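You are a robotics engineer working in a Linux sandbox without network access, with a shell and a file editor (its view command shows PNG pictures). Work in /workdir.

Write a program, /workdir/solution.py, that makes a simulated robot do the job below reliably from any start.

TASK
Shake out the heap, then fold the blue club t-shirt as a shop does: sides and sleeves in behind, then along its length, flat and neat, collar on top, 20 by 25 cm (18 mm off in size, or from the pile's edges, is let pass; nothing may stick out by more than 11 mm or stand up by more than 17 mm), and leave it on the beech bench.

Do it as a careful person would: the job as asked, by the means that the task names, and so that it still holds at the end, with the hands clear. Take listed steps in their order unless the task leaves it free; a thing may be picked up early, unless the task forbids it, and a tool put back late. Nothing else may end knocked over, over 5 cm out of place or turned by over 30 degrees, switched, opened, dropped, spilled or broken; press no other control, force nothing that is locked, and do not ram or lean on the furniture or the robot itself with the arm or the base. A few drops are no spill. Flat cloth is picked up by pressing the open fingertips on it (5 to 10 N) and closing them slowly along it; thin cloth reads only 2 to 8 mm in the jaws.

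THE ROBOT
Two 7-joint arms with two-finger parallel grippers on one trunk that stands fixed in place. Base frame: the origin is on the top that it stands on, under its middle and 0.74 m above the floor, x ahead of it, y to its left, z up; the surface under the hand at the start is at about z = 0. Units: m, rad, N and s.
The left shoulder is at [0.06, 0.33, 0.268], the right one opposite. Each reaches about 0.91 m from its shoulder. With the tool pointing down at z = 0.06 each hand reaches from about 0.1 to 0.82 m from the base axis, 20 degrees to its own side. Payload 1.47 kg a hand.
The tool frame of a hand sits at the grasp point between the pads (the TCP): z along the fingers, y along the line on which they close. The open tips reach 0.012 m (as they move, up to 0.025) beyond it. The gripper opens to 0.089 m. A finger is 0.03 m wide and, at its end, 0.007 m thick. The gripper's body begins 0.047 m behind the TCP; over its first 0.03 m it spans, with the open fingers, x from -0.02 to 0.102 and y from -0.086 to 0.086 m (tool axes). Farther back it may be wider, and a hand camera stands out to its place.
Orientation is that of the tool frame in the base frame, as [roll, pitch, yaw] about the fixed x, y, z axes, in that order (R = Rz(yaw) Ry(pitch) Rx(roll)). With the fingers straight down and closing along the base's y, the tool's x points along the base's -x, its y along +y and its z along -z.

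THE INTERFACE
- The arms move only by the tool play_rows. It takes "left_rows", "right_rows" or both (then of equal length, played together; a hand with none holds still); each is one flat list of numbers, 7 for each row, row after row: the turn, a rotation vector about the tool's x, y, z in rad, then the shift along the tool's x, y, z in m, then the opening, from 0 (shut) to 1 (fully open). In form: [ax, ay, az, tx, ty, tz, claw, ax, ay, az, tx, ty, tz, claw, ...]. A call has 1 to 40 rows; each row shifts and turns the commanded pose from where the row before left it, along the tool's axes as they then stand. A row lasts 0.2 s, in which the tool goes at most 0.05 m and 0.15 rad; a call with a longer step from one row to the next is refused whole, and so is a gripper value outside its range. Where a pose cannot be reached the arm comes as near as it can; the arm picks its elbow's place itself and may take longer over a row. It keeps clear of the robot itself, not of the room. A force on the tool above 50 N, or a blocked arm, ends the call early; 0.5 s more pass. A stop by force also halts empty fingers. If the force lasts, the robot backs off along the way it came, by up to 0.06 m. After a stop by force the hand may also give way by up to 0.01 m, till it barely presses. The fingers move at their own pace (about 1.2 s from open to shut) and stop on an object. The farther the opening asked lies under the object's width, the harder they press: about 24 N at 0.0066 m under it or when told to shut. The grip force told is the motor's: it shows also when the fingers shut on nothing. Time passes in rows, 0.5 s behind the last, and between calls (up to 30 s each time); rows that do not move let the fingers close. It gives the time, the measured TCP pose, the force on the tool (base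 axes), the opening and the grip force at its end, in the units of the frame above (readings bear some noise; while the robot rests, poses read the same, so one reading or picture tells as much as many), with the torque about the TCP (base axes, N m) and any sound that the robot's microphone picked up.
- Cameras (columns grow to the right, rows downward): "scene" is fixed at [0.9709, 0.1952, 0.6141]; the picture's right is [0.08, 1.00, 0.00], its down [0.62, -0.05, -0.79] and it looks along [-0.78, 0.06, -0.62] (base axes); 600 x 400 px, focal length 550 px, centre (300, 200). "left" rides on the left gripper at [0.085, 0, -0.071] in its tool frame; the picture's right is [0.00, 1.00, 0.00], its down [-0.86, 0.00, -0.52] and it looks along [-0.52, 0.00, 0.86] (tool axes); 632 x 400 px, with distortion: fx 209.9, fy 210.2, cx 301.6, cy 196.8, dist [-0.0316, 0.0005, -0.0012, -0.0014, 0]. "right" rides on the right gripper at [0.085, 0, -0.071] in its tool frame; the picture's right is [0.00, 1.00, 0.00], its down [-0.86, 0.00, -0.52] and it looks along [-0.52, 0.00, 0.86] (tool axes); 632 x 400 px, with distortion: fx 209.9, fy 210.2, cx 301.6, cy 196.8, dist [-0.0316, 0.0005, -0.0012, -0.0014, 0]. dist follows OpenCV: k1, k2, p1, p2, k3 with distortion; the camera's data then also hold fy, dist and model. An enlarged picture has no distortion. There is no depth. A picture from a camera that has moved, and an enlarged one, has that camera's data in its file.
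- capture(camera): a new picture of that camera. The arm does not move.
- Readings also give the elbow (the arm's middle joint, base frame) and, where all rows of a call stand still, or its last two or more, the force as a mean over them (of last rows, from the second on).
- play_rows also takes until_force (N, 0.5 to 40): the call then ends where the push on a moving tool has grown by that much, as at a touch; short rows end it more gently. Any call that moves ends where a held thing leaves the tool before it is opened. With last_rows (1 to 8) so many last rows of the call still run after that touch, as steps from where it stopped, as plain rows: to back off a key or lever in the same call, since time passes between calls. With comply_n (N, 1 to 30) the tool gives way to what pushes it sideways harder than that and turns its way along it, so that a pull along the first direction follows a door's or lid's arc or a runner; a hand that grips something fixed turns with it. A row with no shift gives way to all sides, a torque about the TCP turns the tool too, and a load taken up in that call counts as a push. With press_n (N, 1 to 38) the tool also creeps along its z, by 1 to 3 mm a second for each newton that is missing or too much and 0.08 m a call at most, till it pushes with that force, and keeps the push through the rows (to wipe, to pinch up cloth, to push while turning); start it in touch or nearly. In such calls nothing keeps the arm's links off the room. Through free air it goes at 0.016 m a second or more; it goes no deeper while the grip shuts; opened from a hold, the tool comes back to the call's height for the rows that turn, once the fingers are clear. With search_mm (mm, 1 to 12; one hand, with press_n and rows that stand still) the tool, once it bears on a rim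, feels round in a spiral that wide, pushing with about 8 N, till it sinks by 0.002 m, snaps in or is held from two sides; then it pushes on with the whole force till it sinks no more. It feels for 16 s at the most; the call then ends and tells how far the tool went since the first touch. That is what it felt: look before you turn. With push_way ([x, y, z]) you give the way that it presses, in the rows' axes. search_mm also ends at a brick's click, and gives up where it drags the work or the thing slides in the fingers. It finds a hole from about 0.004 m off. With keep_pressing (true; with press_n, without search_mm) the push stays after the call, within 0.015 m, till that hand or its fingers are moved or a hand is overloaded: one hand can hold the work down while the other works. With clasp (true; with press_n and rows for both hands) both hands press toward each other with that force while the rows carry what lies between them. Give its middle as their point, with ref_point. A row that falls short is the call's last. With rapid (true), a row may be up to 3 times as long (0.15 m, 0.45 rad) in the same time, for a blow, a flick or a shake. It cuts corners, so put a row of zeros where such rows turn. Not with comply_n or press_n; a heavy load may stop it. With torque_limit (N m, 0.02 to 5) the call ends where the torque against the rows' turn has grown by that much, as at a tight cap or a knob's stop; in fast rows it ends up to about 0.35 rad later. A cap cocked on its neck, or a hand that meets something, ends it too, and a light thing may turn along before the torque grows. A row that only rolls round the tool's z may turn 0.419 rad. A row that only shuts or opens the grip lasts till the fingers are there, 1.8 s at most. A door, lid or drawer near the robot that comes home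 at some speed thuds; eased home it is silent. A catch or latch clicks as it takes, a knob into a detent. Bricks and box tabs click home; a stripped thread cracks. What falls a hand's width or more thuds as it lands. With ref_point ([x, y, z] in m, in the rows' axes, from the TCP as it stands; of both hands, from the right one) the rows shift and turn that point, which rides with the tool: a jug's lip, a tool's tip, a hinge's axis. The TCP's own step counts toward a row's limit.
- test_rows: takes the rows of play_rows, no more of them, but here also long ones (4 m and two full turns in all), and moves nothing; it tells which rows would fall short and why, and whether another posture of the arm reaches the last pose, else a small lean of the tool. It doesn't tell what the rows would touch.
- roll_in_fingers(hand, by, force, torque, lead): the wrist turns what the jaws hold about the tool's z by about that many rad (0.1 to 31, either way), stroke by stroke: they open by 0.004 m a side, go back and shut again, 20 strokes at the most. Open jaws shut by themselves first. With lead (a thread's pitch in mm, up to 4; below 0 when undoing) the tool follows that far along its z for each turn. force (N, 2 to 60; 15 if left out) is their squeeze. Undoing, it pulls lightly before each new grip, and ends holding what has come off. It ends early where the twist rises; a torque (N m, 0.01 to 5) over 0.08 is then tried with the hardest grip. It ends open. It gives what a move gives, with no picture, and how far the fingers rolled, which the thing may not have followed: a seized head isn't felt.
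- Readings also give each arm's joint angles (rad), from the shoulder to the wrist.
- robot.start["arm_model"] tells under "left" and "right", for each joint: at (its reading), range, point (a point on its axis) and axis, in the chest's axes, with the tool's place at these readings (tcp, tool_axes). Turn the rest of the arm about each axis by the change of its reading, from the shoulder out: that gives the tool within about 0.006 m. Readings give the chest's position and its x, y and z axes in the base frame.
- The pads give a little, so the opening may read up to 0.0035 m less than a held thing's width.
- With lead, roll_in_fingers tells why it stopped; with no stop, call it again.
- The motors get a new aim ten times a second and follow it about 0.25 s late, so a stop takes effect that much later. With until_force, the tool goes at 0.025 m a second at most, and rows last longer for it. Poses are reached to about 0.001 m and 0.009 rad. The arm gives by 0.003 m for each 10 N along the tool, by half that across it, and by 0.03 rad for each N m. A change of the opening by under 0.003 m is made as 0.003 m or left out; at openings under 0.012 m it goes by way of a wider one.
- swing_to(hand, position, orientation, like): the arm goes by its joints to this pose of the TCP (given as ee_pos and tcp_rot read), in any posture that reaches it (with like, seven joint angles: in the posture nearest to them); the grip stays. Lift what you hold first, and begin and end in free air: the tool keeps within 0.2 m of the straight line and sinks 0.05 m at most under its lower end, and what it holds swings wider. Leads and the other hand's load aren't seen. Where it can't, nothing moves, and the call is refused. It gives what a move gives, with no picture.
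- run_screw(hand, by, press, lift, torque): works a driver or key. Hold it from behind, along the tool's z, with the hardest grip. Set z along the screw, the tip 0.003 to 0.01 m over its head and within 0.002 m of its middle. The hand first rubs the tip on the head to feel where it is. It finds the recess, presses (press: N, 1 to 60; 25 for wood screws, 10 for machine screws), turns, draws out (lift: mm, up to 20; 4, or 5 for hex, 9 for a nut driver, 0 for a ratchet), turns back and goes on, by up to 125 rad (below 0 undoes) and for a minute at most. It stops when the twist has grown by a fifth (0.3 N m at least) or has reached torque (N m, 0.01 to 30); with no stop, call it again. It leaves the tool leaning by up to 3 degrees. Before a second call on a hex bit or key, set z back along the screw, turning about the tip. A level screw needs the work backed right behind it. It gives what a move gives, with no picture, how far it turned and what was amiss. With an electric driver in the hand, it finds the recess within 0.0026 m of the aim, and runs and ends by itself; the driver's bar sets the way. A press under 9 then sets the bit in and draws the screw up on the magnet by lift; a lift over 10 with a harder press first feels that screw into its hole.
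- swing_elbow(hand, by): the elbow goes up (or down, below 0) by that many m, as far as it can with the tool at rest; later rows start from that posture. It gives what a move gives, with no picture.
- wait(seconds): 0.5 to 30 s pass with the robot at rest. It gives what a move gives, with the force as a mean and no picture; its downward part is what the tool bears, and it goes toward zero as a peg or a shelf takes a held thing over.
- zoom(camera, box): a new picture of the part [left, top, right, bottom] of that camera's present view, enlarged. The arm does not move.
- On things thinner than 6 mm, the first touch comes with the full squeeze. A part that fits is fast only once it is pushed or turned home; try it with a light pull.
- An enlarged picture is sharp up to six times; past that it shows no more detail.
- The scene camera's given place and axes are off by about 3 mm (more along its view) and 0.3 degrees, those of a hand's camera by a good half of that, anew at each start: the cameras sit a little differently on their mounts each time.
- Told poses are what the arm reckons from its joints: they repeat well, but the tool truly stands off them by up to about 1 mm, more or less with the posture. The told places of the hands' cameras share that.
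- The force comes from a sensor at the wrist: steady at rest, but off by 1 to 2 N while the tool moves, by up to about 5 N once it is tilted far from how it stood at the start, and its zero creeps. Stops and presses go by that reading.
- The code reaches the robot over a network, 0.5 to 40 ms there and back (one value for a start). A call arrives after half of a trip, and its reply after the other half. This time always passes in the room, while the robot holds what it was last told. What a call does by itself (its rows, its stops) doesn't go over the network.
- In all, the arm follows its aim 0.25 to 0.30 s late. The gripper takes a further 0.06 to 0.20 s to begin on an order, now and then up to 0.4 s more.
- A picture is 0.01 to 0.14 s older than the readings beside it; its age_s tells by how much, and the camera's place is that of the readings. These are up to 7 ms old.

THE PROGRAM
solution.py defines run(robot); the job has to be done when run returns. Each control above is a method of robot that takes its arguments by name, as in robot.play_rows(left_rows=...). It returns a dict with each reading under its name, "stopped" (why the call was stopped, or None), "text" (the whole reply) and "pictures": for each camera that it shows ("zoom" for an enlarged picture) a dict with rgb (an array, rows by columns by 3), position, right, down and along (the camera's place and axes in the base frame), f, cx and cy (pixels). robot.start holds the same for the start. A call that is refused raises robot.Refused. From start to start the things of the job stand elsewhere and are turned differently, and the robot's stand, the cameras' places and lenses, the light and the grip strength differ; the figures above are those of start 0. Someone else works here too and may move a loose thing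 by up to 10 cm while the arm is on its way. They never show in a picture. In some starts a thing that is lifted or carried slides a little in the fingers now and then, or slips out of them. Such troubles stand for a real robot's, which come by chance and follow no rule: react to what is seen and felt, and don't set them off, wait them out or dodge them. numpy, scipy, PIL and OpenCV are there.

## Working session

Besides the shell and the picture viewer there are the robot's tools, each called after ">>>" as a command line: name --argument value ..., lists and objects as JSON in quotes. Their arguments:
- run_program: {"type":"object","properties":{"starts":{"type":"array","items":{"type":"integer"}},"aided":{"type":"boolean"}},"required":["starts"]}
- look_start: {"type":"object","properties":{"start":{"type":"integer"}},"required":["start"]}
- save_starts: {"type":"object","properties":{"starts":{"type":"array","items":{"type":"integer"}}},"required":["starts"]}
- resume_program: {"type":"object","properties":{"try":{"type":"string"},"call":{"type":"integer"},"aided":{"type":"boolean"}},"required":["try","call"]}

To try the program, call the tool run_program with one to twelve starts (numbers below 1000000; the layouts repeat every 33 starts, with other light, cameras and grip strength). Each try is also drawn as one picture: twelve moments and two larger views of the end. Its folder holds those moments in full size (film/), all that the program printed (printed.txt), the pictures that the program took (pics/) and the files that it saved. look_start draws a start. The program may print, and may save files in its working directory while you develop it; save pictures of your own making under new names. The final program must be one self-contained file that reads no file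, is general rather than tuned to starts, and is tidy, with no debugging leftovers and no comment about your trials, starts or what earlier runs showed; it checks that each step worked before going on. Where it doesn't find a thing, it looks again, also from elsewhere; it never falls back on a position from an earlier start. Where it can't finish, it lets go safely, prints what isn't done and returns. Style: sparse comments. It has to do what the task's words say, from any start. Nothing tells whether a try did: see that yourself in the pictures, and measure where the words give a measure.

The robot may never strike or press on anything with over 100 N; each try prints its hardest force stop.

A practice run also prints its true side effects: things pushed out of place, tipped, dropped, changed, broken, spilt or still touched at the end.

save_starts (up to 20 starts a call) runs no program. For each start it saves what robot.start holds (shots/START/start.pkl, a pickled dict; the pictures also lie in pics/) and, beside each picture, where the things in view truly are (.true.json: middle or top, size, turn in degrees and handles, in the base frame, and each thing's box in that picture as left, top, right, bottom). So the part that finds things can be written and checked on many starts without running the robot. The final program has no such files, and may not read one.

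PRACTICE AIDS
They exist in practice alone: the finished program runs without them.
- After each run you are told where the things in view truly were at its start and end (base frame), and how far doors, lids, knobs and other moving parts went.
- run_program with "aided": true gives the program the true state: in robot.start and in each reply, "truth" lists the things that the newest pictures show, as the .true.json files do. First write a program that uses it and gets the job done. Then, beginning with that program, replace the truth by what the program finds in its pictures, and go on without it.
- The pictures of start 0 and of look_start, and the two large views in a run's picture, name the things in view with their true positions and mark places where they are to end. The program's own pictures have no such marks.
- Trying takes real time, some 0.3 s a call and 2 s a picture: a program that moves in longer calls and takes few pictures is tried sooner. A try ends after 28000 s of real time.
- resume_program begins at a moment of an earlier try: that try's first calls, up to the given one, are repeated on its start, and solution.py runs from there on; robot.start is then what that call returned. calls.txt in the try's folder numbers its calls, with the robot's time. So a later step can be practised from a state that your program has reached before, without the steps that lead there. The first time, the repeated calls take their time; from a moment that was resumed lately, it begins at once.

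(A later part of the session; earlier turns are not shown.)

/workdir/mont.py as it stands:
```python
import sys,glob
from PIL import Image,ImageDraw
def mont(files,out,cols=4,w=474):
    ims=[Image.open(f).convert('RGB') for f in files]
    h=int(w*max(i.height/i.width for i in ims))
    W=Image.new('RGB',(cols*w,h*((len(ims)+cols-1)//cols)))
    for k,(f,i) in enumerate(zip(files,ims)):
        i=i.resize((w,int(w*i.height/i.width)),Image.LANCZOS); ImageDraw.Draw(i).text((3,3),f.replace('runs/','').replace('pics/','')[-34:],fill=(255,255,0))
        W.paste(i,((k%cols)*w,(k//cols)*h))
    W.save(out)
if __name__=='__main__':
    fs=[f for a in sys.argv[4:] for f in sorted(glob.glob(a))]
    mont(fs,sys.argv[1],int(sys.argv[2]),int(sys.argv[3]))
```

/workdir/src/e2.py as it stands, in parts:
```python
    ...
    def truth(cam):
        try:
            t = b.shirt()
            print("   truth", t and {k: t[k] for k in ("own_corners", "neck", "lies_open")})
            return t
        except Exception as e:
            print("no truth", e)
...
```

```bash
cd /workdir; cat runs/006_start0/log.txt | cut -c1-260; python3 mont.py pics/m.png 4 480 'runs/006_start14/pics/00[1-9]*.png' 'runs/006_start8/pics/00[1-9]*.png' 'runs/006_start2/pics/00[1-9]*.png' 'runs/006_start19/pics/00[1-9]*.png'
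```

```text
[2s, 2.5] up [0.329  0.2699 0.4496] 0.0889 [-0.2  0.  -0.2] [ 0.33   -0.2703  0.4493] 0.0889 [0.2 0.3 0. ] [-0.262, -0.614, 0.271, 1.911, 0.162, 1.824, 2.372] [1.449, -0.84, -0.574, 1.874, -0.452, 1.977, -3.065]
[3s, 4.0] survey [0.3302 0.2707 0.4754] 0.0889 [ 0.1 -0.1 -0.2] [ 0.33   -0.269   0.4682] 0.0889 [ 0.1 -0.2  0.2] [0.073, -0.648, 0.147, 1.909, -0.044, 1.749, 1.374] [2.611, -1.297, -0.349, 1.686, -0.892, 2.735, -3.061]
   !! right hand out of reach, approached as far as the arm can: row 4 (row 4: the arm would meet the robot's body; short by 0.006 m and 0.297 rad)
[6s, 4.8] survey2 [0.324  0.2609 0.4775] 0.0889 [0.2 0.  0. ] [ 0.3296 -0.2695  0.4683] 0.0889 [ 0.1 -0.1  0.2] [0.103, -0.661, 0.148, 1.913, -0.035, 1.752, 1.321] [2.611, -1.295, -0.349, 1.686, -0.89, 2.735, -3.06]
   !! right hand out of reach, approached as far as the arm can: row 1 (row 1: the arm would meet the robot's body; short by 0.011 m and 0.122 rad)
1.1075146198272705 {'stopped': None, 'text': 'left hand would fall short: row 1, 2 (row 1: the arm is stretched; short by 0.191 m and 0.0 rad; another posture of the arm reaches the last pose)', 'left hand would fall short': 'row 1, 2 (row 1: the arm is stretc
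[10s, 5.5] over 1.0 [0.3216 0.2677 0.4593] 0.0889 [-0.1  0.  -0.1] [ 0.3287 -0.2642  0.4621] 0.0889 [ 0.2 -0.3  0.4] [0.099, -0.696, 0.138, 1.99, -0.037, 1.717, 1.314] [2.625, -1.316, -0.351, 1.712, -0.89, 2.728, -3.072]
   !! right hand out of reach, approached as far as the arm can: row 1 (row 1: the arm would meet the robot's body; short by 0.017 m and 0.087 rad)
[12s, 6.9] pressed [0.3235 0.2686 0.4463] 0.0889 [ 0.1 -0.2  0. ] [ 0.3296 -0.2648  0.4533] 0.0889 [-0.3  0.1  0.3] [0.099, -0.71, 0.136, 2.037, -0.035, 1.684, 1.314] [2.62, -1.344, -0.354, 1.747, -0.89, 2.721, -3.065]
[13s, 8.0] pressed [0.3248 0.2697 0.4379] 0.0889 [-0.1 -0.2 -0.1] [ 0.3298 -0.2658  0.4469] 0.0889 [0.3 0.3 0.4] [0.099, -0.721, 0.134, 2.07, -0.035, 1.662, 1.312] [2.615, -1.365, -0.356, 1.773, -0.887, 2.716, -3.06]
[14s, 8.9] over 0.7 [0.3206 0.2823 0.4045] 0.0889 [ 0.  -0.4  0.1] [ 0.3263 -0.2506  0.4296] 0.0889 [-0.5  0.2  0.2] [0.098, -0.784, 0.106, 2.206, -0.033, 1.593, 1.302] [2.709, -1.435, -0.342, 1.831, -0.885, 2.738, -3.063]
   !! right hand out of reach, approached as far as the arm can: row 2 (row 2: the arm would meet the robot's body; short by 0.023 m and 0.122 rad)
[16s, 10.9] pressed [0.3216 0.2836 0.3918] 0.0619 [ 0.1 -0.1  0. ] [ 0.3274 -0.2516  0.4213] 0.0619 [-0.1 -0.3  0.3] [0.098, -0.794, 0.105, 2.25, -0.031, 1.56, 1.3] [2.704, -1.461, -0.344, 1.861, -0.887, 2.735, -3.06]
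[18s, 12.0] pressed [0.3233 0.2843 0.3835] 0.0619 [-0.2 -0.2  0.1] [ 0.3274 -0.2516  0.414 ] 0.0619 [0.2 0.4 0.4] [0.096, -0.799, 0.105, 2.276, -0.031, 1.538, 1.299] [2.7, -1.484, -0.349, 1.887, -0.888, 2.73, -3.056]
[19s, 12.8] over 0.5 [0.3214 0.2895 0.3684] 0.0619 [-0.1 -0.3 -0.1] [ 0.3261 -0.2462  0.4081] 0.0619 [-0.3  0.1  0.4] [0.091, -0.817, 0.098, 2.327, -0.035, 1.513, 1.297] [2.719, -1.504, -0.349, 1.909, -0.892, 2.728, -3.077]
   !! right hand out of reach, approached as far as the arm can: row 1 (row 1: the arm would meet the robot's body; short by 0.014 m and 0.07 rad)
[20s, 14.5] pressed [0.3223 0.2906 0.3584] 0.0448 [-0.1 -0.1  0.1] [ 0.327  -0.2471  0.4003] 0.0448 [0.2 0.  0.2] [0.091, -0.824, 0.096, 2.361, -0.035, 1.487, 1.297] [2.714, -1.529, -0.351, 1.937, -0.895, 2.726, -3.075]
[22s, 15.6] pressed [0.3231 0.2914 0.3496] 0.0448 [ 0.  -0.2  0. ] [ 0.3281 -0.248   0.3943] 0.0448 [-0.1  0.3  0.4] [0.089, -0.829, 0.096, 2.389, -0.035, 1.464, 1.295] [2.712, -1.55, -0.353, 1.957, -0.902, 2.726, -3.077]
[23s, 16.4] over 0.3 [0.3212 0.2968 0.3353] 0.0448 [-0.2 -0.3 -0.2] [ 0.3271 -0.2456  0.3919] 0.0448 [0.1 0.1 0. ] [0.086, -0.843, 0.082, 2.435, -0.033, 1.438, 1.29] [2.735, -1.562, -0.346, 1.962, -0.901, 2.737, -3.06]
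   !! right hand out of reach, approached as far as the arm can: row 1 (row 1: the arm would meet the robot's body; short by 0.02 m and 0.105 rad)
[25s, 18.1] pressed [0.322  0.2979 0.324 ] 0.027 [ 0.1 -0.1  0.1] [ 0.3277 -0.2461  0.3841] 0.027 [ 0.4 -0.2  0. ] [0.084, -0.848, 0.082, 2.47, -0.033, 1.408, 1.288] [2.731, -1.588, -0.349, 1.988, -0.906, 2.735, -3.058]
[26s, 19.2] pressed [0.3241 0.298  0.3158] 0.027 [ 0.  -0.1 -0.1] [ 0.3285 -0.2462  0.3769] 0.027 [-0.2  0.3  0. ] [0.084, -0.845, 0.082, 2.494, -0.033, 1.382, 1.29] [2.728, -1.611, -0.353, 2.012, -0.911, 2.735, -3.058]
[27s, 19.9] over 0.0 [0.3206 0.304  0.303 ] 0.027 [-0.1 -0.2 -0.2] [ 0.3284 -0.2454  0.3756] 0.027 [0.  0.3 0.2] [0.079, -0.867, 0.072, 2.541, -0.038, 1.358, 1.278] [2.733, -1.616, -0.353, 2.016, -0.913, 2.735, -3.063]
   !! right hand out of reach, approached as far as the arm can: row 1 (row 1: the arm would meet the robot's body; short by 0.021 m and 0.105 rad)
[29s, 21.9] pressed [0.3226 0.3052 0.2906] 0.0 [ 0.1 -0.1  0.2] [ 0.3295 -0.2467  0.3669] 0.0 [ 0.   0.1 -0.1] [0.077, -0.866, 0.072, 2.576, -0.04, 1.321, 1.278] [2.73, -1.644, -0.356, 2.042, -0.92, 2.737, -3.065]
[31s, 23.0] pressed [0.3235 0.3061 0.2822] 0.0 [-0.2 -0.2  0. ] [ 0.3304 -0.2468  0.3609] 0.0 [0.  0.  0.4] [0.075, -0.864, 0.07, 2.599, -0.04, 1.297, 1.276] [2.728, -1.665, -0.358, 2.061, -0.929, 2.737, -3.065]
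[32s, 24.3] variant 0 [0.3206 0.3108 0.2711] 0.0019 [-0.1 -0.2  0.1] [ 0.3304 -0.2455  0.3598] 0.0019 [0.2 0.1 0.3] [0.068, -0.873, 0.058, 2.632, -0.04, 1.279, 1.271] [2.731, -1.669, -0.361, 2.059, -0.925, 2.735, -3.07]
   !! right hand out of reach, approached as far as the arm can: row 1 (row 1: the arm would meet the robot's body; short by 0.021 m and 0.105 rad)
[34s, 27.0] closed [0.3227 0.313  0.2501] 0.0 [ 0.  -0.2  0.1] [ 0.3313 -0.2467  0.344 ] 0.0 [0.2 0.3 0.8] [0.065, -0.862, 0.056, 2.688, -0.042, 1.215, 1.269] [2.724, -1.719, -0.367, 2.112, -0.944, 2.737, -3.074]
[35s, 28.2] variant 1 [0.3207 0.3174 0.2401] 0.0019 [ 0.2 -0.3  0. ] [ 0.3313 -0.2467  0.344 ] 0.0019 [0.2 0.1 0.9] [0.056, -0.874, 0.051, 2.721, -0.047, 1.192, 1.267] [2.724, -1.719, -0.367, 2.112, -0.944, 2.738, -3.074]
   !! right hand out of reach, approached as far as the arm can: row 1 (row 1: the arm would meet the robot's body; short by 0.022 m and 0.122 rad)
[38s, 33.2] closed [0.3268 0.3224 0.1978] 0.0 [-0.1  0.1  0.1] [ 0.3357 -0.2528  0.3132] 0.0 [0.4 0.4 0.6] [0.042, -0.82, 0.044, 2.819, -0.054, 1.04, 1.26] [2.726, -1.836, -0.365, 2.196, -0.984, 2.77, -3.081]
[40s, 35.0] variant 2 [0.3278 0.3215 0.1981] 0.0019 [-0.4  0.1 -0.2] [ 0.2697 -0.1324  0.3503] 0.0 [-56.2 116.1 -52.9] [0.042, -0.815, 0.047, 2.815, -0.054, 1.038, 1.262] [3.11, -1.333, -0.888, 1.799, -0.702, 2.768, -3.107]
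   !! right hand out of reach, approached as far as the arm can: row 1 (row 1: the arm would meet the robot's body; short by 0.021 m and 0.122 rad)
   !! stops so far: 1, the hardest at 206 N
   !! stopped in row 2 (right hand): the force on the tool passed its limit at 206 N (the readings are from after the stop); the commanded pose is now the measured one
[41s, 36.0] closed [0.327  0.323  0.1991] 0.0448 [-0.3 -0.2 -0.3] [ 0.2579 -0.1278  0.3869] 0.0437 [-21.1 110.2 -82. ] [0.04, -0.819, 0.045, 2.813, -0.054, 1.044, 1.258] [3.11, -1.066, -1.162, 1.56, -0.457, 2.754, -3.112]
   !! right hand out of reach, approached as far as the arm can: row 1 (row 1: joint 1, 7 at its end (1 is at the shoulder); short by 0.0 m and 0.0 rad)
   !! stops so far: 2, the hardest at 206 N
   !! stopped in row 1 (right hand): the arm was blocked; the commanded pose is now the measured one
[42s, 37.5] variant 3 [0.3269 0.3228 0.199 ] 0.0019 [-1.   0.2  0.1] [ 0.2702 -0.1294  0.3548] 0.0019 [-38.5  87.4 -88.5] [0.04, -0.82, 0.047, 2.815, -0.054, 1.042, 1.26] [3.11, -1.093, -1.597, 1.456, -0.07, 2.737, -3.114]
   !! right hand out of reach, approached as far as the arm can: row 1 (row 1: joint 1, 7 at its end (1 is at the shoulder); short by 0.021 m and 0.122 rad)
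   !! stops so far: 3, the hardest at 206 N
   !! stopped in row 1 (right hand): the arm was blocked; the commanded pose is now the measured one
[43s, 38.5] closed [0.327  0.3229 0.1988] 0.0445 [-0.6  0.1 -0.3] [ 0.304  -0.1302  0.2734] 0.0445 [-79.4  94.5  -9.5] [0.04, -0.819, 0.047, 2.815, -0.054, 1.04, 1.26] [3.108, -1.344, -1.911, 1.389, 0.14, 2.735, -3.081]
   !! right hand out of reach, approached as far as the arm can: row 1 (row 1: joint 1, 7 at its end (1 is at the shoulder); short by 0.0 m and 0.0 rad)
   !! stops so far: 4, the hardest at 206 N
   !! stopped in row 1 (right hand): the arm was blocked; the commanded pose is now the measured one
[44s, 39.4] lift [0.3271 0.3228 0.199 ] 0.0011 [-0.5  0.   0. ] [ 0.3168 -0.1318  0.2241] 0.0027 [-67.4 101.7 -27.6] [0.04, -0.822, 0.045, 2.817, -0.054, 1.04, 1.26] [3.11, -1.48, -1.92, 1.302, 0.047, 2.735, -3.047]
   !! right hand out of reach, approached as far as the arm can: row 1 (row 1: joint 1, 7 at its end (1 is at the shoulder); short by 0.008 m and 0.122 rad)
   !! stops so far: 5, the hardest at 206 N
   !! stopped in row 1 (right hand): the arm was blocked; the commanded pose is now the measured one
[46s, 41.1] path [0.3266 0.3231 0.1995] 0.0445 [ 0.7 -0.4  0. ] [ 0.4005 -0.1223  0.2208] 0.0448 [ 12.  145.8 -24.6] [0.04, -0.824, 0.045, 2.817, -0.054, 1.04, 1.257] [3.112, -1.738, -1.63, 0.759, 0.126, 2.737, -3.074]
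   !! right hand out of reach, approached as far as the arm can: row 1 (row 1: joint 1, 7 at its end (1 is at the shoulder); short by 0.023 m and 0.122 rad)
   !! stops so far: 6, the hardest at 206 N
   !! stopped in row 1 (right hand): the arm was blocked; the commanded pose is now the measured one
[-0.1199, 0.3351, 0.5049] [0.35, -0.286, 0.2159]
[47s, 41.8] path [0.3266 0.3233 0.1987] 0.0445 [ 0.1 -0.2 -0.2] [ 0.426  -0.1326  0.2254] 0.0448 [ 49.4 140.6  18.5] [0.038, -0.826, 0.045, 2.819, -0.052, 1.04, 1.257] [3.11, -1.738, -1.578, 0.611, 0.115, 2.737, -3.07]
   !! right hand out of reach, approached as far as the arm can: row 1 (row 1: joint 1, 7 at its end (1 is at the shoulder); short by 0.017 m and 0.122 rad)
   !! stops so far: 7, the hardest at 206 N
   !! stopped in row 1 (right hand): the arm was blocked (forearm on something outside); the commanded pose is now the measured one
[-0.1199, 0.3351, 0.5049] [0.3499, -0.2871, 0.2189]
[47s, 42.4] path [0.3265 0.323  0.1987] 0.0445 [-0.1 -0.2 -0.2] [ 0.451  -0.1468  0.2478] 0.0448 [ 63.1 133.9   7.5] [0.038, -0.826, 0.045, 2.819, -0.052, 1.042, 1.255] [3.11, -1.689, -1.536, 0.457, 0.113, 2.737, -3.07]
   !! right hand out of reach, approached as far as the arm can: row 1 (row 1: joint 1, 7 at its end (1 is at the shoulder); short by 0.012 m and 0.122 rad)
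   !! stops so far: 8, the hardest at 206 N
   !! stopped in row 1 (right hand): the arm was blocked; the commanded pose is now the measured one
[-0.1199, 0.3351, 0.5049] [0.3529, -0.287, 0.2351]
[49s, 44.0] path [0.327  0.3228 0.1988] 0.0445 [ 1.6 -1.7  0.1] [ 0.452  -0.1501  0.2782] 0.0448 [ 45.7 135.9  -4.9] [0.037, -0.826, 0.045, 2.819, -0.054, 1.042, 1.251] [3.105, -1.632, -1.464, 0.459, 0.077, 2.735, -3.042]
   !! right hand out of reach, approached as far as the arm can: row 1 (row 1: joint 1, 7 at its end (1 is at the shoulder); short by 0.015 m and 0.122 rad)
   !! stops so far: 9, the hardest at 206 N
   !! stopped in row 1 (right hand): the arm was blocked; the commanded pose is now the measured one
[-0.1201, 0.334, 0.505] [0.354, -0.289, 0.256]
```

View /workdir/pics/m.png

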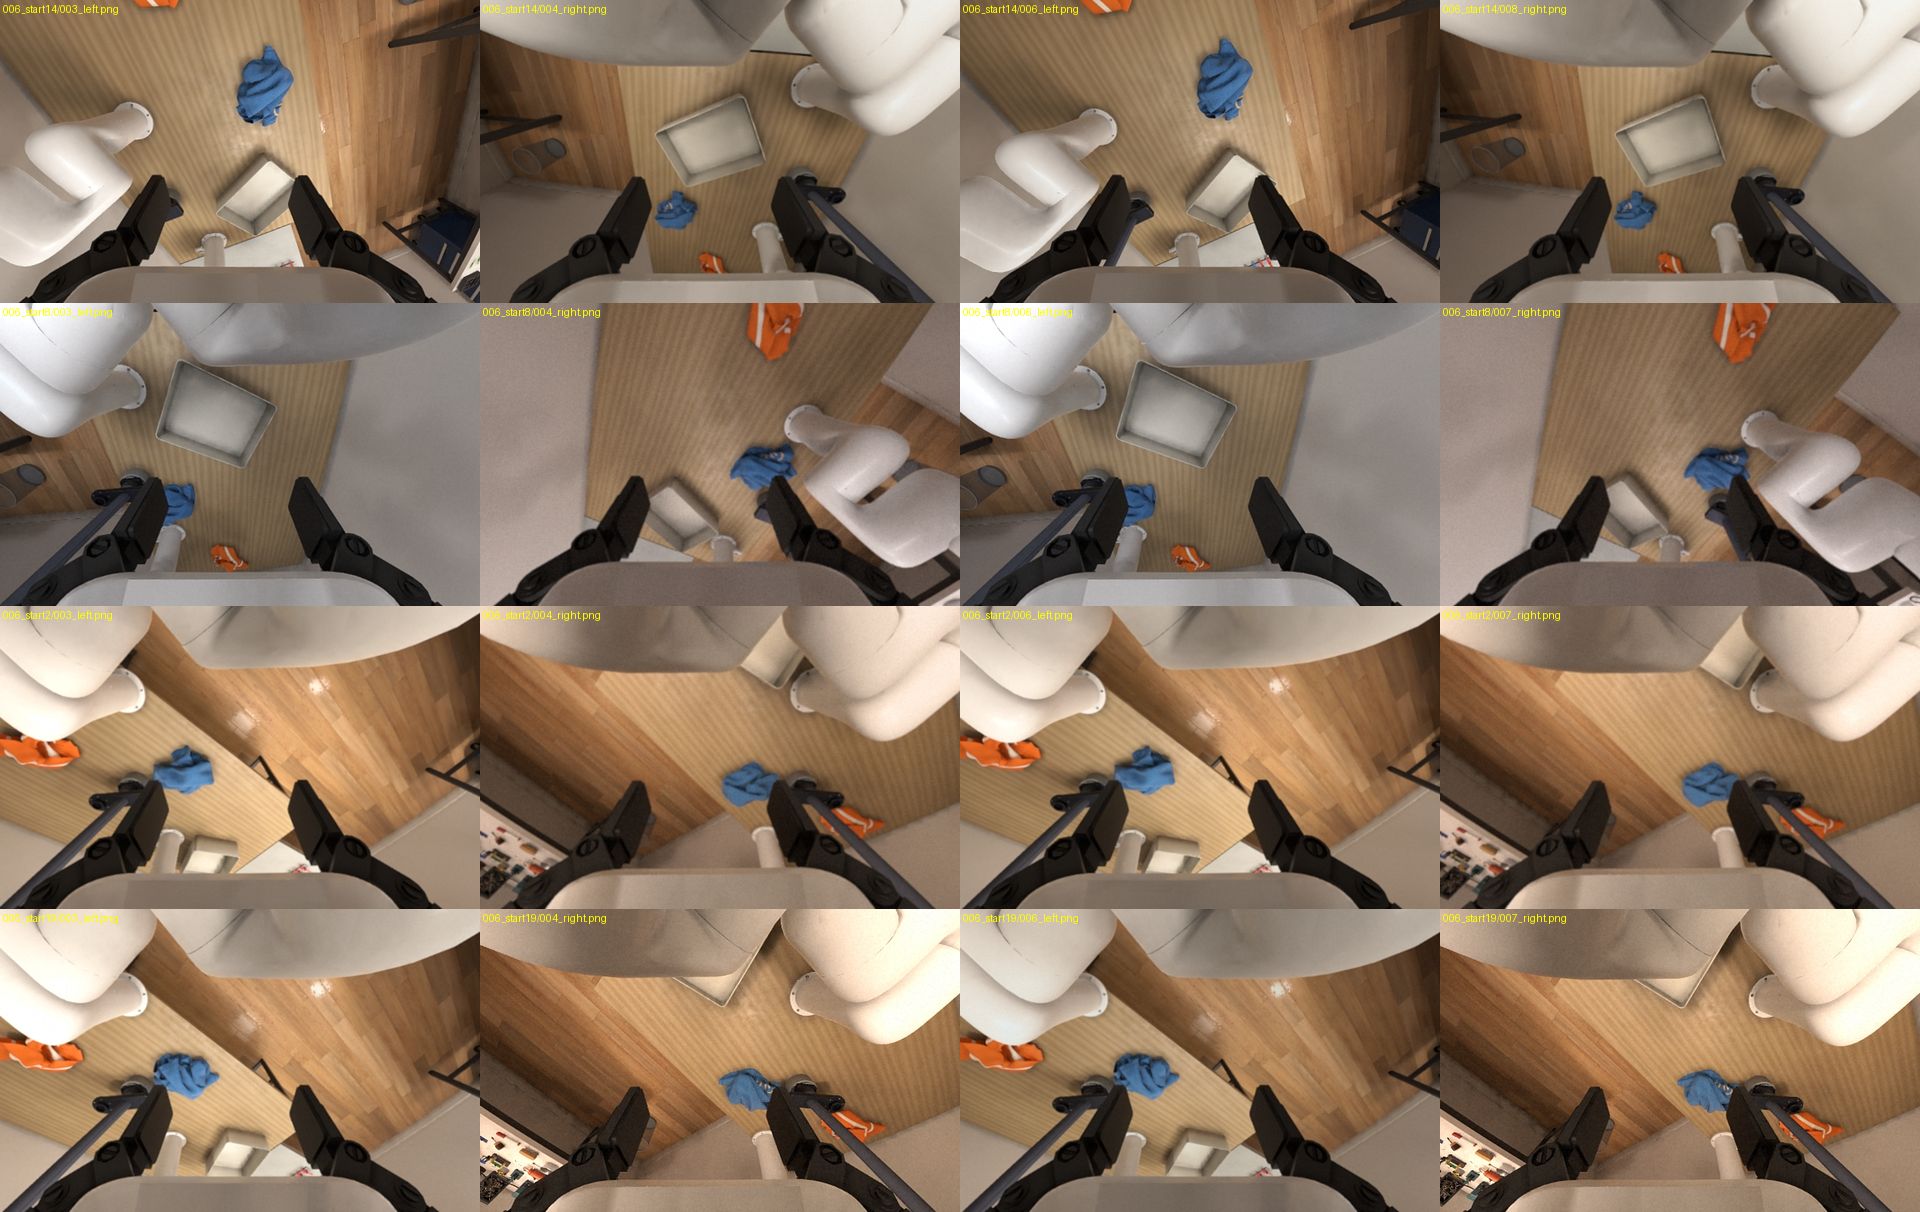

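```bash
cd /workdir
cat > dev.py <<'E'
import json,glob,pickle,numpy as np,cv2
from PIL import Image
def load(f):
    d={k:(np.array(v) if isinstance(v,list) else v) for k,v in json.load(open(f[:-4]+'.json')).items()}
    d['rgb']=np.array(Image.open(f).convert('RGB')); return d
def save(im,f='pics/m.png'): Image.fromarray(np.ascontiguousarray(im).astype(np.uint8)).save(f)
def grid(ims,cols):
    h=max(i.shape[0] for i in ims); w=max(i.shape[1] for i in ims)
    W=np.zeros((h*((len(ims)+cols-1)//cols),w*cols,3),np.uint8)
    for k,i in enumerate(ims):
        if i.ndim==2: i=np.dstack([i]*3)
        W[(k//cols)*h:(k//cols)*h+i.shape[0],(k%cols)*w:(k%cols)*w+i.shape[1]]=i
    return W
E
cat > c1.py <<'E'
from dev import *
ims=[]
for s,f in ((14,'003_left'),(8,'004_right'),(2,'004_right'),(19,'003_left'),(19,'004_right'),(29,'003_left'),(10,'003_left'),(32,'004_right')):
    p=load(f'runs/006_start{s}/pics/{f}.png')
    a=cv2.GaussianBlur(p['rgb'].astype(np.float32),(0,0),1.5)+3
    L=np.log(a); rg=L[...,0]-L[...,1]; gb=L[...,1]-L[...,2]
    v=np.dstack([np.clip((rg-0.1)*600,0,255),np.clip(gb*450,0,255),np.clip(128+(rg-0.7*gb)*900,0,255)])
    ims+= [cv2.resize(p['rgb'],None,fx=.5,fy=.5)]+[cv2.resize(v[...,i].astype(np.uint8),None,fx=.5,fy=.5) for i in (1,2)]
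save(grid(ims,6))
E
python3 c1.py
```

```text
(no output)
```

View /workdir/pics/m.png

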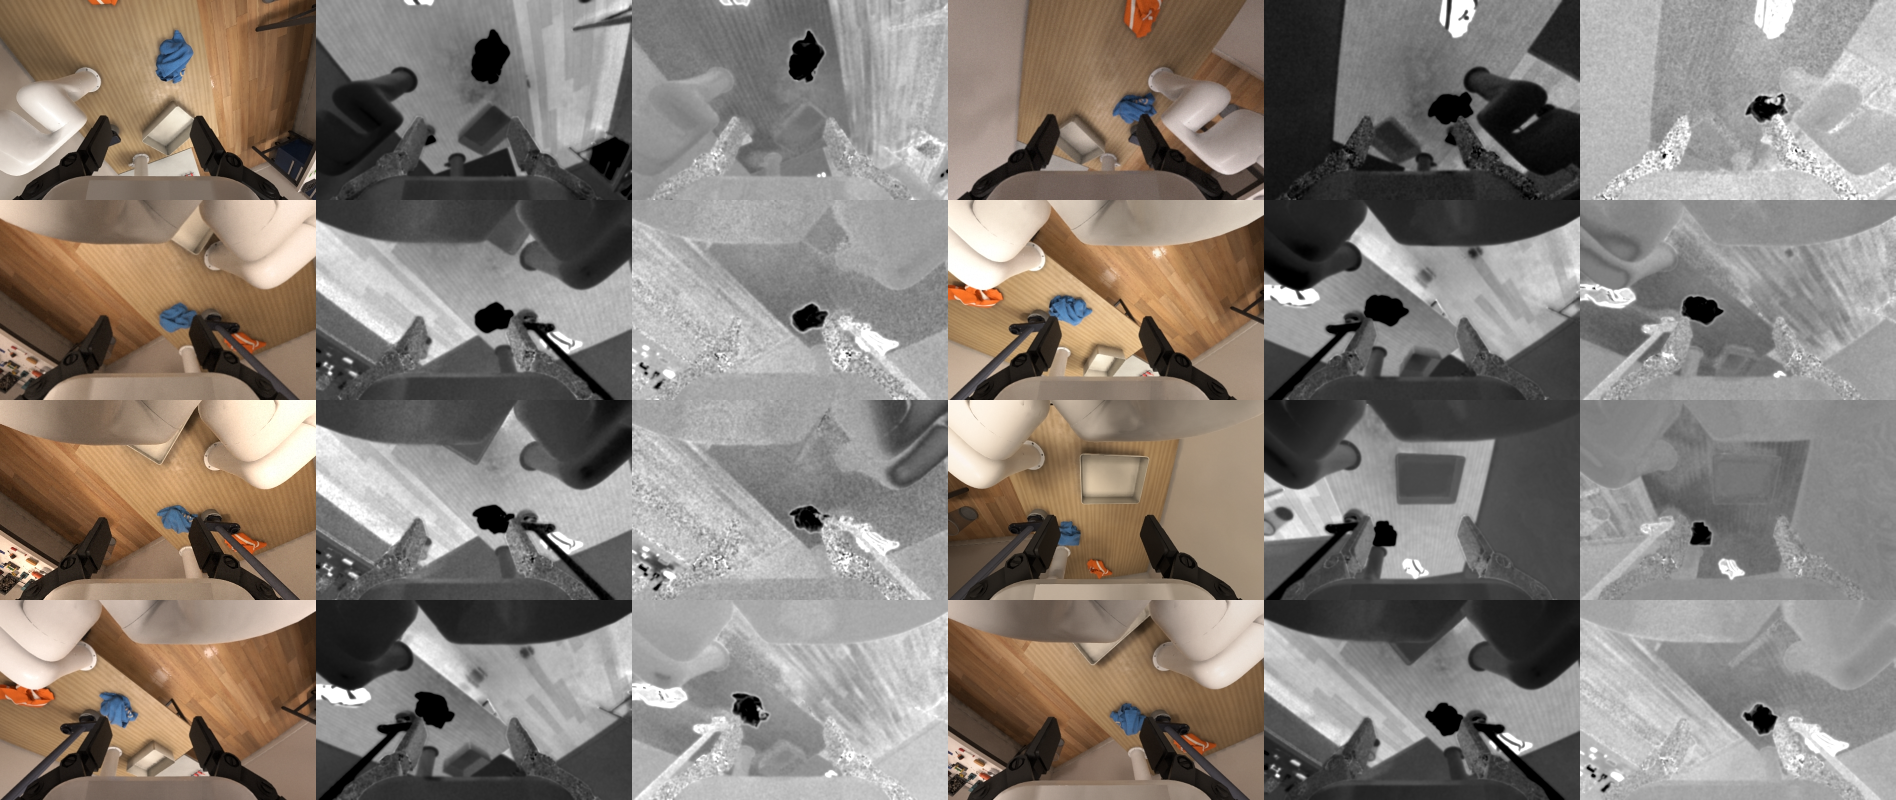

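```bash
cd /workdir && cat > src/a_base.py <<'E'
import pickle, time  # dev
import cv2
import numpy as np
from scipy import ndimage, optimize
from scipy.spatial.transform import Rotation

HANDS = ("left", "right")
SIDE = {"left": 1, "right": -1}
SHOULDER = {h: np.array([0.06, 0.33 * s]) for h, s in SIDE.items()}
SHOULDER_Z = 0.268
TIP = 0.025          # shut fingertips beyond the TCP
ARM = 0.625          # longest comfortable span from shoulder to wrist
WRIST_TURN = 2.7     # most yaw of a hand from its arm's heading
CLEAR_Z = 0.16       # fingertip height for travel
UP = np.array([0.0, 0.0, 1.0])
LOG, T0 = open("log.txt", "a"), time.time()  # dev
def note(*a): print(f"[{time.time() - T0:.0f}]", *[np.round(x, 3).tolist() if isinstance(x, (np.ndarray, float)) else x for x in a], file=LOG, flush=True)  # dev


class Trouble(Exception):
    """A step went wrong in a way that a fresh look may mend."""


def norm(v):
    return np.linalg.norm(v, axis=-1)


def unit(v):
    v = np.asarray(v, float)
    return v / (norm(v)[..., None] + 1e-12)


def heading(v):
    return np.arctan2(v[..., 1], v[..., 0])


def way(angle):
    return np.stack([np.cos(angle), np.sin(angle)], -1)


def perp(v):
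    return np.stack([-v[..., 1], v[..., 0]], -1)


def dot(a, b):
    return (a * b).sum(-1)


def wrap(angle):
    return (angle + np.pi) % (2 * np.pi) - np.pi


def pose(xy, z, yaw, lean=(0, 0), claw=0.0):
    """Fingertips at xy, z; the camera on the side that yaw points to; the fingers swung toward lean."""
    return np.array([*xy, z, yaw, *lean, claw], float)


def lifted(p, z=None, claw=None):
    return np.array([*p[:2], p[2] if z is None else z, *p[3:6], p[6] if claw is None else claw])


def tool(p):
    turn = Rotation.from_rotvec([p[5], -p[4], 0]) * Rotation.from_rotvec(UP * p[3])
    axes = turn.as_matrix() * [1, -1, -1]
    return p[:3] - TIP * axes[:, 2], axes


def wrist(r, z, tilt):
    """Reach and height over the shoulder of the wrist, for fingertips r out and swung outward by tilt."""
    return (r - 0.272 * np.sin(tilt) - 0.076 * np.cos(tilt),
            z + 0.272 * np.cos(tilt) - 0.076 * np.sin(tilt) - SHOULDER_Z)


def easy_lean(hand, xy, z):
    """The least lean at which the arm holds a hand there, neither stretched nor cramped."""
    out = xy - SHOULDER[hand]
    tilts = np.array(sorted(np.arange(-0.4, 1.21, 0.02), key=abs))
    reach, height = wrist(norm(out), z, tilts)
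    strain = np.maximum(np.hypot(reach, height) - ARM + 0.015, 0) + np.maximum(0.22 - reach, 0)
    return unit(out) * tilts[np.argmin(strain)]


class Arms:
    def __init__(self, robot):
        self.robot = robot
        self.state = robot.start
        self.claw = {h: min(self.gap(h) / 0.089, 1.0) for h in HANDS}

    def gap(self, hand):
        return self.state[hand + "_finger_gap"]

    def force(self, hand):
        return np.array(self.state[hand + "_force"])

    def joints(self, hand):
        return np.array(self.state[hand + "_joint angles"])

    def frame(self, hand):
        return (np.array(self.state[hand + "_ee_pos"]),
                Rotation.from_euler("xyz", self.state[hand + "_tcp_rot"]).as_matrix())

    def pose(self, hand):
        tcp, axes = self.frame(hand)
        tip, along = tcp + TIP * axes[:, 2], axes[:, 2]
        lean = unit(along[:2]) * np.arccos(np.clip(-along[2], -1, 1))
        yaw = heading(Rotation.from_rotvec([-lean[1], lean[0], 0]).apply(axes[:, 0]))
        rough = heading(tip[:2] - SHOULDER[hand]) + SIDE[hand] * self.joints(hand)[6]
        return pose(tip[:2], tip[2], rough + wrap(yaw - rough), lean, self.claw[hand])

    def rows(self, hand, path):
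        tcp, axes = self.frame(hand)
        rows = []
        for p in path:
            to, turned = tool(p)
            rows += [*Rotation.from_matrix(axes.T @ turned).as_rotvec(), *(axes.T @ (to - tcp)), p[6]]
            tcp, axes = to, turned
        return [float(v) for v in rows]

    def play(self, paths, **options):
        """Plays one pose a row; tells why the call stopped early, if it did."""
        count = len(next(iter(paths.values())))
        for first in range(0, count, 40):
            part = {h: path[first:first + 40] for h, path in paths.items()}
            self.state = self.robot.play_rows(**{h + "_rows": self.rows(h, p) for h, p in part.items()}, **options)
            self.claw.update({h: p[-1][6] for h, p in part.items()})
            note("   play", self.state["clock"], count, options, *[x for h in paths for x in (h[0], self.pose(h)[:3], self.gap(h), self.force(h), self.joints(h).round(1))], self.state["stopped"] or "")  # dev
            if "out of reach" in self.state["text"]:
                note("   !!", [l for l in self.state["text"].split("\n") if "out of reach" in l])  # dev
                if any(norm(self.pose(h)[:3] - p[-1][:3]) > 0.012 or abs(self.pose(h)[3] - p[-1][3]) > 0.2
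                       for h, p in part.items()):
                    raise Trouble("a hand fell short")
            if self.state["stopped"]:
                if "until_force" not in options or "limit" in self.state["stopped"] or "blocked" in self.state["stopped"]:
                    raise Trouble(self.state["stopped"])
                return self.state["stopped"]

    def paths(self, ways, step, turn):
        """Cuts equally many waypoints for each hand into rows."""
        points = {h: [self.pose(h), *w] for h, w in ways.items()}
        paths = {h: [] for h in ways}
        for i in range(len(next(iter(ways.values())))):
            legs = {h: p[i + 1] - p[i] for h, p in points.items()}
            count = max(max(norm(d[:3]) / step, (abs(d[3]) + norm(d[4:6])) / turn) for d in legs.values())
            count = max(1, int(np.ceil(count)))
            for h, leg in legs.items():
                paths[h] += [lifted(points[h][i] + leg * k / count, claw=points[h][i + 1][6])
                             for k in range(1, count + 1)]
        return paths

    def move(self, ways, step=0.045, **options):
        if step > 0.045:
            return self.play(self.paths(ways, step, 0.3), rapid=True, **options)
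        return self.play(self.paths(ways, step, 0.13), **options)

    def can(self, ways):
        paths = self.paths(ways, 0.15, 0.7)
        try:
            reply = self.robot.test_rows(**{h + "_rows": self.rows(h, p) for h, p in paths.items()})
        except self.robot.Refused as refusal:
            note("   test refused", str(refusal))  # dev
            return False
        if "fall short" in reply["text"]: note("   test:", reply["text"])  # dev
        return "would fall short" not in reply["text"]

    def route(self, hand, goal):
        """Up, round the arm's own base, and to above the goal."""
        start = self.pose(hand)
        start, end = lifted(start, max(start[2], CLEAR_Z)), lifted(goal, max(goal[2], CLEAR_Z))
        a, b = start[:2] - SHOULDER[hand], end[:2] - SHOULDER[hand]
        points = [start]
        for t in (0.25, 0.5, 0.75):
            p = lifted(start + (end - start) * t, claw=goal[6])
            p[:2] = SHOULDER[hand] + way(heading(a) + (heading(b) - heading(a)) * t) * (norm(a) + (norm(b) - norm(a)) * t)
            points.append(p)
        return points + [end]

    def travel(self, goals):
        self.move({h: self.route(h, goal) for h, goal in goals.items()}, 0.07)

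    def tidy(self, hand):
        """Brings the elbow back over the arm's line where it has wandered."""
        joints = self.joints(hand)
        if abs(joints[2] * np.sin(joints[1] + 0.18 * np.sign(joints[1]))) < 0.45 and abs(joints[4]) < 1.0 and abs(joints[2]) < 1.2:
            return
        p = self.pose(hand)
        out = heading(p[:2] - SHOULDER[hand])
        like = [-SIDE[hand] * out, -0.3, 0, 1.9, 0, 1.4, SIDE[hand] * wrap(p[3] - out)]
        try:
            self.state = self.robot.swing_to(hand=hand, position=self.state[hand + "_ee_pos"],
                                             orientation=self.state[hand + "_tcp_rot"], like=[float(v) for v in like])
            note("   tidy", self.state["clock"], hand, joints, self.joints(hand))  # dev
        except self.robot.Refused as refusal:
            note("   tidy refused", str(refusal))  # dev

    def picture(self, camera):
        reply = self.robot.capture(camera=camera)
        if "truth" in reply: self.truth = reply["truth"]  # dev
        return reply["pictures"][camera]

    def zoom(self, camera, box):
        return self.robot.zoom(camera=camera, box=[int(v) for v in box])["pictures"]["zoom"]
E
cat > src/e4.py <<'E'

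def run(robot):
    a = Arms(robot)
    for xy, z, yaw in (((0.40, 0.27), 0.46, 0.0), ((0.27, 0.13), 0.46, 0.0)):
        a.travel({h: pose((xy[0], xy[1] * s), z, yaw * s, (0.28, 0), 1.0) for h, s in SIDE.items()})
        for h in HANDS:
            a.tidy(h)
            a.picture(h)
    c = np.array([t for t in a.truth["things"] if "t-shirt" in t["name"]][0]["centre"] if isinstance(a.truth, dict) else [t for t in a.truth if "t-shirt" in t["name"]][0]["centre"])
    if c[0] < 0.4 or c[0] > 0.5:
        return
    spot = {"left": pose((0.32, 0.42), 0.02, 0.3), "right": pose((0.22, 0.12), 0.02, 1.3)}
    note("can", a.can({h: a.route(h, spot[h]) + [spot[h]] for h in HANDS}))
    a.travel({h: lifted(spot[h], claw=1.0) for h in HANDS})
    for claw in (1.0, 0.7, 0.5, 0.3, 0.0):
        a.move({h: [lifted(spot[h], 0.012, claw), lifted(spot[h], 0.012, claw), lifted(spot[h], 0.005 - 0.013 * claw ** 2, claw)] for h in HANDS})
        a.play({h: [a.pose(h)] * 5 for h in HANDS}, press_n=7)
        note("claw", claw, [a.pose(h)[2].round(4) for h in HANDS])
    for cs, shift in (([0], 0), ([.25, 0], 0), ([.4, .3, .2, .1, 0, 0], 0.0012), ([.4, .3, .2, .1, 0, 0], 0.0025)):
        a.move({h: [lifted(spot[h], 0.012, 0.5), lifted(spot[h], 0.012, 0.5), lifted(spot[h], 0.002, 0.5)] for h in HANDS})
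        a.play({h: [lifted(a.pose(h) + np.r_[way(spot[h][3]) * shift * i, 0, 0, 0, 0, 0], claw=c) for i, c in enumerate([.5, .5] + cs)] for h in HANDS}, press_n=7)
        note("variant", cs, shift)
    a.move({h: [lifted(spot[h], 0.2, 0.5)] for h in HANDS})
    for L, R, z, yl, yr in (((0.33, 0.45), (0.60, 0.33), 0.43, 1.2, -0.5), ((0.29, 0.33), (0.55, 0.2), 0.25, 1.2, -0.35), ((0.22, 0.16), (0.49, 0.05), 0.15, 1.2, -0.35)):
        ways = {h: [pose(p, z, y, easy_lean(h, np.array(p), z))] for h, p, y in (("left", L, yl), ("right", R, yr))}
        ok = a.can(ways)
        note("can", ok, ways)
        if ok:
            a.move(ways)
            note(a.state["left_elbow"], a.state["right_elbow"])
E
cat src/a_base.py src/e4.py > solution.py; python3 -m py_compile solution.py
```

```text
(no output)
```

>>> run_program --starts '[14,12,1,29,31,3,19,32]' --aided true

```text
start 14: the program crashed; ended at 29 s after 20 calls; force stops 0; side effects: none; picture: runs/007_start14/film.png
truly, at the start (base frame, m): beech bench top [0.248, 0.235, 0.0], turned -90.0 degrees; blue club t-shirt middle [0.495, 0.251, 0.03], its own corners (two of the hem, then the upper outer ends) [[0.482, 0.33, 0.002], [0.464, 0.249, 0.005], [0.412, 0.227, 0.001], [0.553, 0.338, 0.001]], the middle of its top edge [0.513, 0.152, 0.009], 17% lying open; shirt tub middle [0.352, -0.127, 0.043], turned 27.0 degrees; landing pad middle [0.293, 0.663, 0.024], its own corners [[0.284, 0.669, 0.001], [0.367, 0.575, 0.01], [0.304, 0.612, 0.09], [0.189, 0.777, 0.001]], 19% lying open
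truly, at the end (base frame, m): beech bench top [0.248, 0.235, 0.0], turned -90.0 degrees; blue club t-shirt middle [0.495, 0.251, 0.03], its own corners (two of the hem, then the upper outer ends) [[0.482, 0.33, 0.002], [0.464, 0.249, 0.005], [0.412, 0.227, 0.001], [0.553, 0.338, 0.001]], the middle of its top edge [0.513, 0.152, 0.009], 17% lying open; landing pad middle [0.293, 0.663, 0.024], its own corners [[0.284, 0.669, 0.001], [0.367, 0.575, 0.01], [0.304, 0.612, 0.09], [0.189, 0.777, 0.001]], 19% lying open; shirt tub middle [0.352, -0.127, 0.043], turned 27.0 degrees
Traceback (most recent call last):
  File "solution.py", line 222, in run
    a.play({h: [lifted(a.pose(h) + np.r_[way(spot[h][3]) * shift * i, 0, 0, 0, 0, 0], claw=c) for i, c in enumerate([.5, .5] + cs)] for h in HANDS}, press_n=7)
    ~~~~~~^^^^^^^^^^^^^^^^^^^^^^^^^^^^^^^^^^^^^^^^^^^^^^^^^^^^^^^^^^^^^^^^^^^^^^^^^^^^^^^^^^^^^^^^^^^^^^^^^^^^^^^^^^^^^^^^^^^^^^^^^^^^^^^^^^^^^^^^^^^^^^^^^^^^^
  File "solution.py", line 134, in play
    raise Trouble(self.state["stopped"])
<run_path>.Trouble: stopped in row 3 (right hand): the held thing left the tool; the commanded pose is now the measured one

start 12: the program ran to its end; ended at 6 s after 6 calls; force stops 0; side effects: none; picture: runs/007_start12/film.png
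truly, at the start (base frame, m): beech bench top [0.248, 0.235, 0.0], turned -90.0 degrees; blue club t-shirt middle [0.516, 0.251, 0.032], its own corners (two of the hem, then the upper outer ends) [[0.56, 0.298, 0.002], [0.508, 0.243, 0.001], [0.398, 0.232, 0.001], [0.489, 0.33, 0.001]], the middle of its top edge [0.399, 0.273, 0.003], 18% lying open; shirt tub middle [0.324, -0.165, 0.043], turned -1.0 degrees; landing pad middle [0.293, 0.663, 0.024], its own corners [[0.285, 0.669, 0.001], [0.367, 0.575, 0.01], [0.304, 0.612, 0.09], [0.189, 0.777, 0.001]], 19% lying open
truly, at the end (base frame, m): beech bench top [0.248, 0.235, 0.0], turned -90.0 degrees; blue club t-shirt middle [0.516, 0.251, 0.032], its own corners (two of the hem, then the upper outer ends) [[0.56, 0.298, 0.002], [0.508, 0.243, 0.001], [0.398, 0.232, 0.001], [0.489, 0.33, 0.001]], the middle of its top edge [0.399, 0.273, 0.003], 18% lying open

start 1: the program ran to its end; ended at 6 s after 6 calls; force stops 0; side effects: none; picture: runs/007_start1/film.png
truly, at the start (base frame, m): beech bench top [0.352, -0.135, 0.0], turned 90.0 degrees; blue club t-shirt middle [0.108, -0.142, 0.03], its own corners (two of the hem, then the upper outer ends) [[0.186, -0.126, 0.002], [0.105, -0.111, 0.005], [0.08, -0.06, 0.001], [0.197, -0.197, 0.001]], the middle of its top edge [0.009, -0.164, 0.009], 17% lying open; landing pad middle [0.307, -0.563, 0.024], its own corners [[0.316, -0.569, 0.001], [0.233, -0.475, 0.01], [0.296, -0.512, 0.09], [0.411, -0.677, 0.001]], 19% lying open; shirt tub middle [0.368, 0.315, 0.043], turned -163.0 degrees
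truly, at the end (base frame, m): beech bench top [0.352, -0.135, 0.0], turned 90.0 degrees; blue club t-shirt middle [0.108, -0.142, 0.03], its own corners (two of the hem, then the upper outer ends) [[0.186, -0.126, 0.002], [0.105, -0.111, 0.005], [0.08, -0.06, 0.001], [0.197, -0.197, 0.001]], the middle of its top edge [0.009, -0.164, 0.009], 17% lying open

start 29: the program ran to its end; ended at 6 s after 6 calls; force stops 0; side effects: none; picture: runs/007_start29/film.png
truly, at the start (base frame, m): beech bench top [0.352, -0.135, 0.0], turned 90.0 degrees; blue club t-shirt middle [0.121, -0.147, 0.032], its own corners (two of the hem, then the upper outer ends) [[0.181, -0.124, 0.002], [0.11, -0.151, 0.001], [0.006, -0.113, 0.001], [0.131, -0.064, 0.001]], the middle of its top edge [0.025, -0.077, 0.003], 18% lying open; landing pad middle [0.307, -0.563, 0.024], its own corners [[0.316, -0.569, 0.001], [0.233, -0.475, 0.01], [0.296, -0.512, 0.09], [0.411, -0.677, 0.001]], 19% lying open; shirt tub middle [0.427, 0.195, 0.043], turned 174.0 degrees
truly, at the end (base frame, m): beech bench top [0.352, -0.135, 0.0], turned 90.0 degrees; blue club t-shirt middle [0.121, -0.147, 0.032], its own corners (two of the hem, then the upper outer ends) [[0.181, -0.124, 0.002], [0.11, -0.151, 0.001], [0.006, -0.113, 0.001], [0.131, -0.064, 0.001]], the middle of its top edge [0.025, -0.077, 0.003], 18% lying open

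start 31: the program ran to its end; ended at 6 s after 6 calls; force stops 0; side effects: none; picture: runs/007_start31/film.png
truly, at the start (base frame, m): beech bench top [0.352, -0.135, 0.0], turned 90.0 degrees; blue club t-shirt middle [0.083, -0.143, 0.032], its own corners (two of the hem, then the upper outer ends) [[0.024, -0.169, 0.002], [0.093, -0.139, 0.001], [0.199, -0.173, 0.001], [0.076, -0.227, 0.001]], the middle of its top edge [0.182, -0.21, 0.003], 18% lying open; landing pad middle [0.308, -0.563, 0.024], its own corners [[0.316, -0.569, 0.001], [0.233, -0.475, 0.01], [0.296, -0.512, 0.09], [0.411, -0.677, 0.001]], 19% lying open; shirt tub middle [0.324, 0.215, 0.043], turned -174.0 degrees
truly, at the end (base frame, m): beech bench top [0.352, -0.135, 0.0], turned 90.0 degrees; blue club t-shirt middle [0.083, -0.143, 0.032], its own corners (two of the hem, then the upper outer ends) [[0.024, -0.169, 0.002], [0.093, -0.139, 0.001], [0.199, -0.173, 0.001], [0.076, -0.227, 0.001]], the middle of its top edge [0.182, -0.21, 0.003], 18% lying open

start 3: the program ran to its end; ended at 6 s after 6 calls; force stops 0; side effects: none; picture: runs/007_start3/film.png
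truly, at the start (base frame, m): beech bench top [0.009, -0.153, 0.0], turned -45.0 degrees; blue club t-shirt middle [0.18, 0.05, 0.032], its own corners (two of the hem, then the upper outer ends) [[0.153, 0.108, 0.002], [0.184, 0.039, 0.001], [0.153, -0.068, 0.001], [0.096, 0.054, 0.001]], the middle of its top edge [0.116, -0.051, 0.003], 18% lying open
truly, at the end (base frame, m): beech bench top [0.009, -0.153, 0.0], turned -45.0 degrees; blue club t-shirt middle [0.18, 0.05, 0.032], its own corners (two of the hem, then the upper outer ends) [[0.153, 0.108, 0.002], [0.184, 0.039, 0.001], [0.153, -0.068, 0.001], [0.096, 0.054, 0.001]], the middle of its top edge [0.116, -0.051, 0.003], 18% lying open

start 19: the program ran to its end; ended at 6 s after 6 calls; force stops 0; side effects: none; picture: runs/007_start19/film.png
truly, at the start (base frame, m): blue club t-shirt middle [0.184, 0.035, 0.03], its own corners (two of the hem, then the upper outer ends) [[0.257, 0.068, 0.002], [0.174, 0.064, 0.005], [0.139, 0.109, 0.001], [0.283, 0.0, 0.001]], the middle of its top edge [0.092, -0.008, 0.009], 18% lying open; shirt tub middle [0.358, -0.465, 0.043], turned 63.0 degrees
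truly, at the end (base frame, m): beech bench top [0.009, -0.153, 0.0], turned -45.0 degrees; blue club t-shirt middle [0.184, 0.035, 0.03], its own corners (two of the hem, then the upper outer ends) [[0.257, 0.068, 0.002], [0.174, 0.064, 0.005], [0.139, 0.109, 0.001], [0.283, 0.0, 0.001]], the middle of its top edge [0.092, -0.008, 0.009], 18% lying open

start 32: the program ran to its end; ended at 5 s after 6 calls; force stops 0; side effects: none; picture: runs/007_start32/film.png
truly, at the start (base frame, m): beech bench top [0.009, -0.153, 0.0], turned -45.0 degrees; blue club t-shirt middle [0.173, 0.028, 0.03], its own corners (two of the hem, then the upper outer ends) [[0.093, 0.022, 0.002], [0.172, -0.003, 0.005], [0.19, -0.057, 0.001], [0.091, 0.094, 0.001]], the middle of its top edge [0.273, 0.037, 0.009], 18% lying open
truly, at the end (base frame, m): beech bench top [0.009, -0.153, 0.0], turned -45.0 degrees; blue club t-shirt middle [0.173, 0.028, 0.03], its own corners (two of the hem, then the upper outer ends) [[0.093, 0.022, 0.002], [0.172, -0.003, 0.005], [0.19, -0.057, 0.001], [0.091, 0.094, 0.001]], the middle of its top edge [0.273, 0.037, 0.009], 18% lying open
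```

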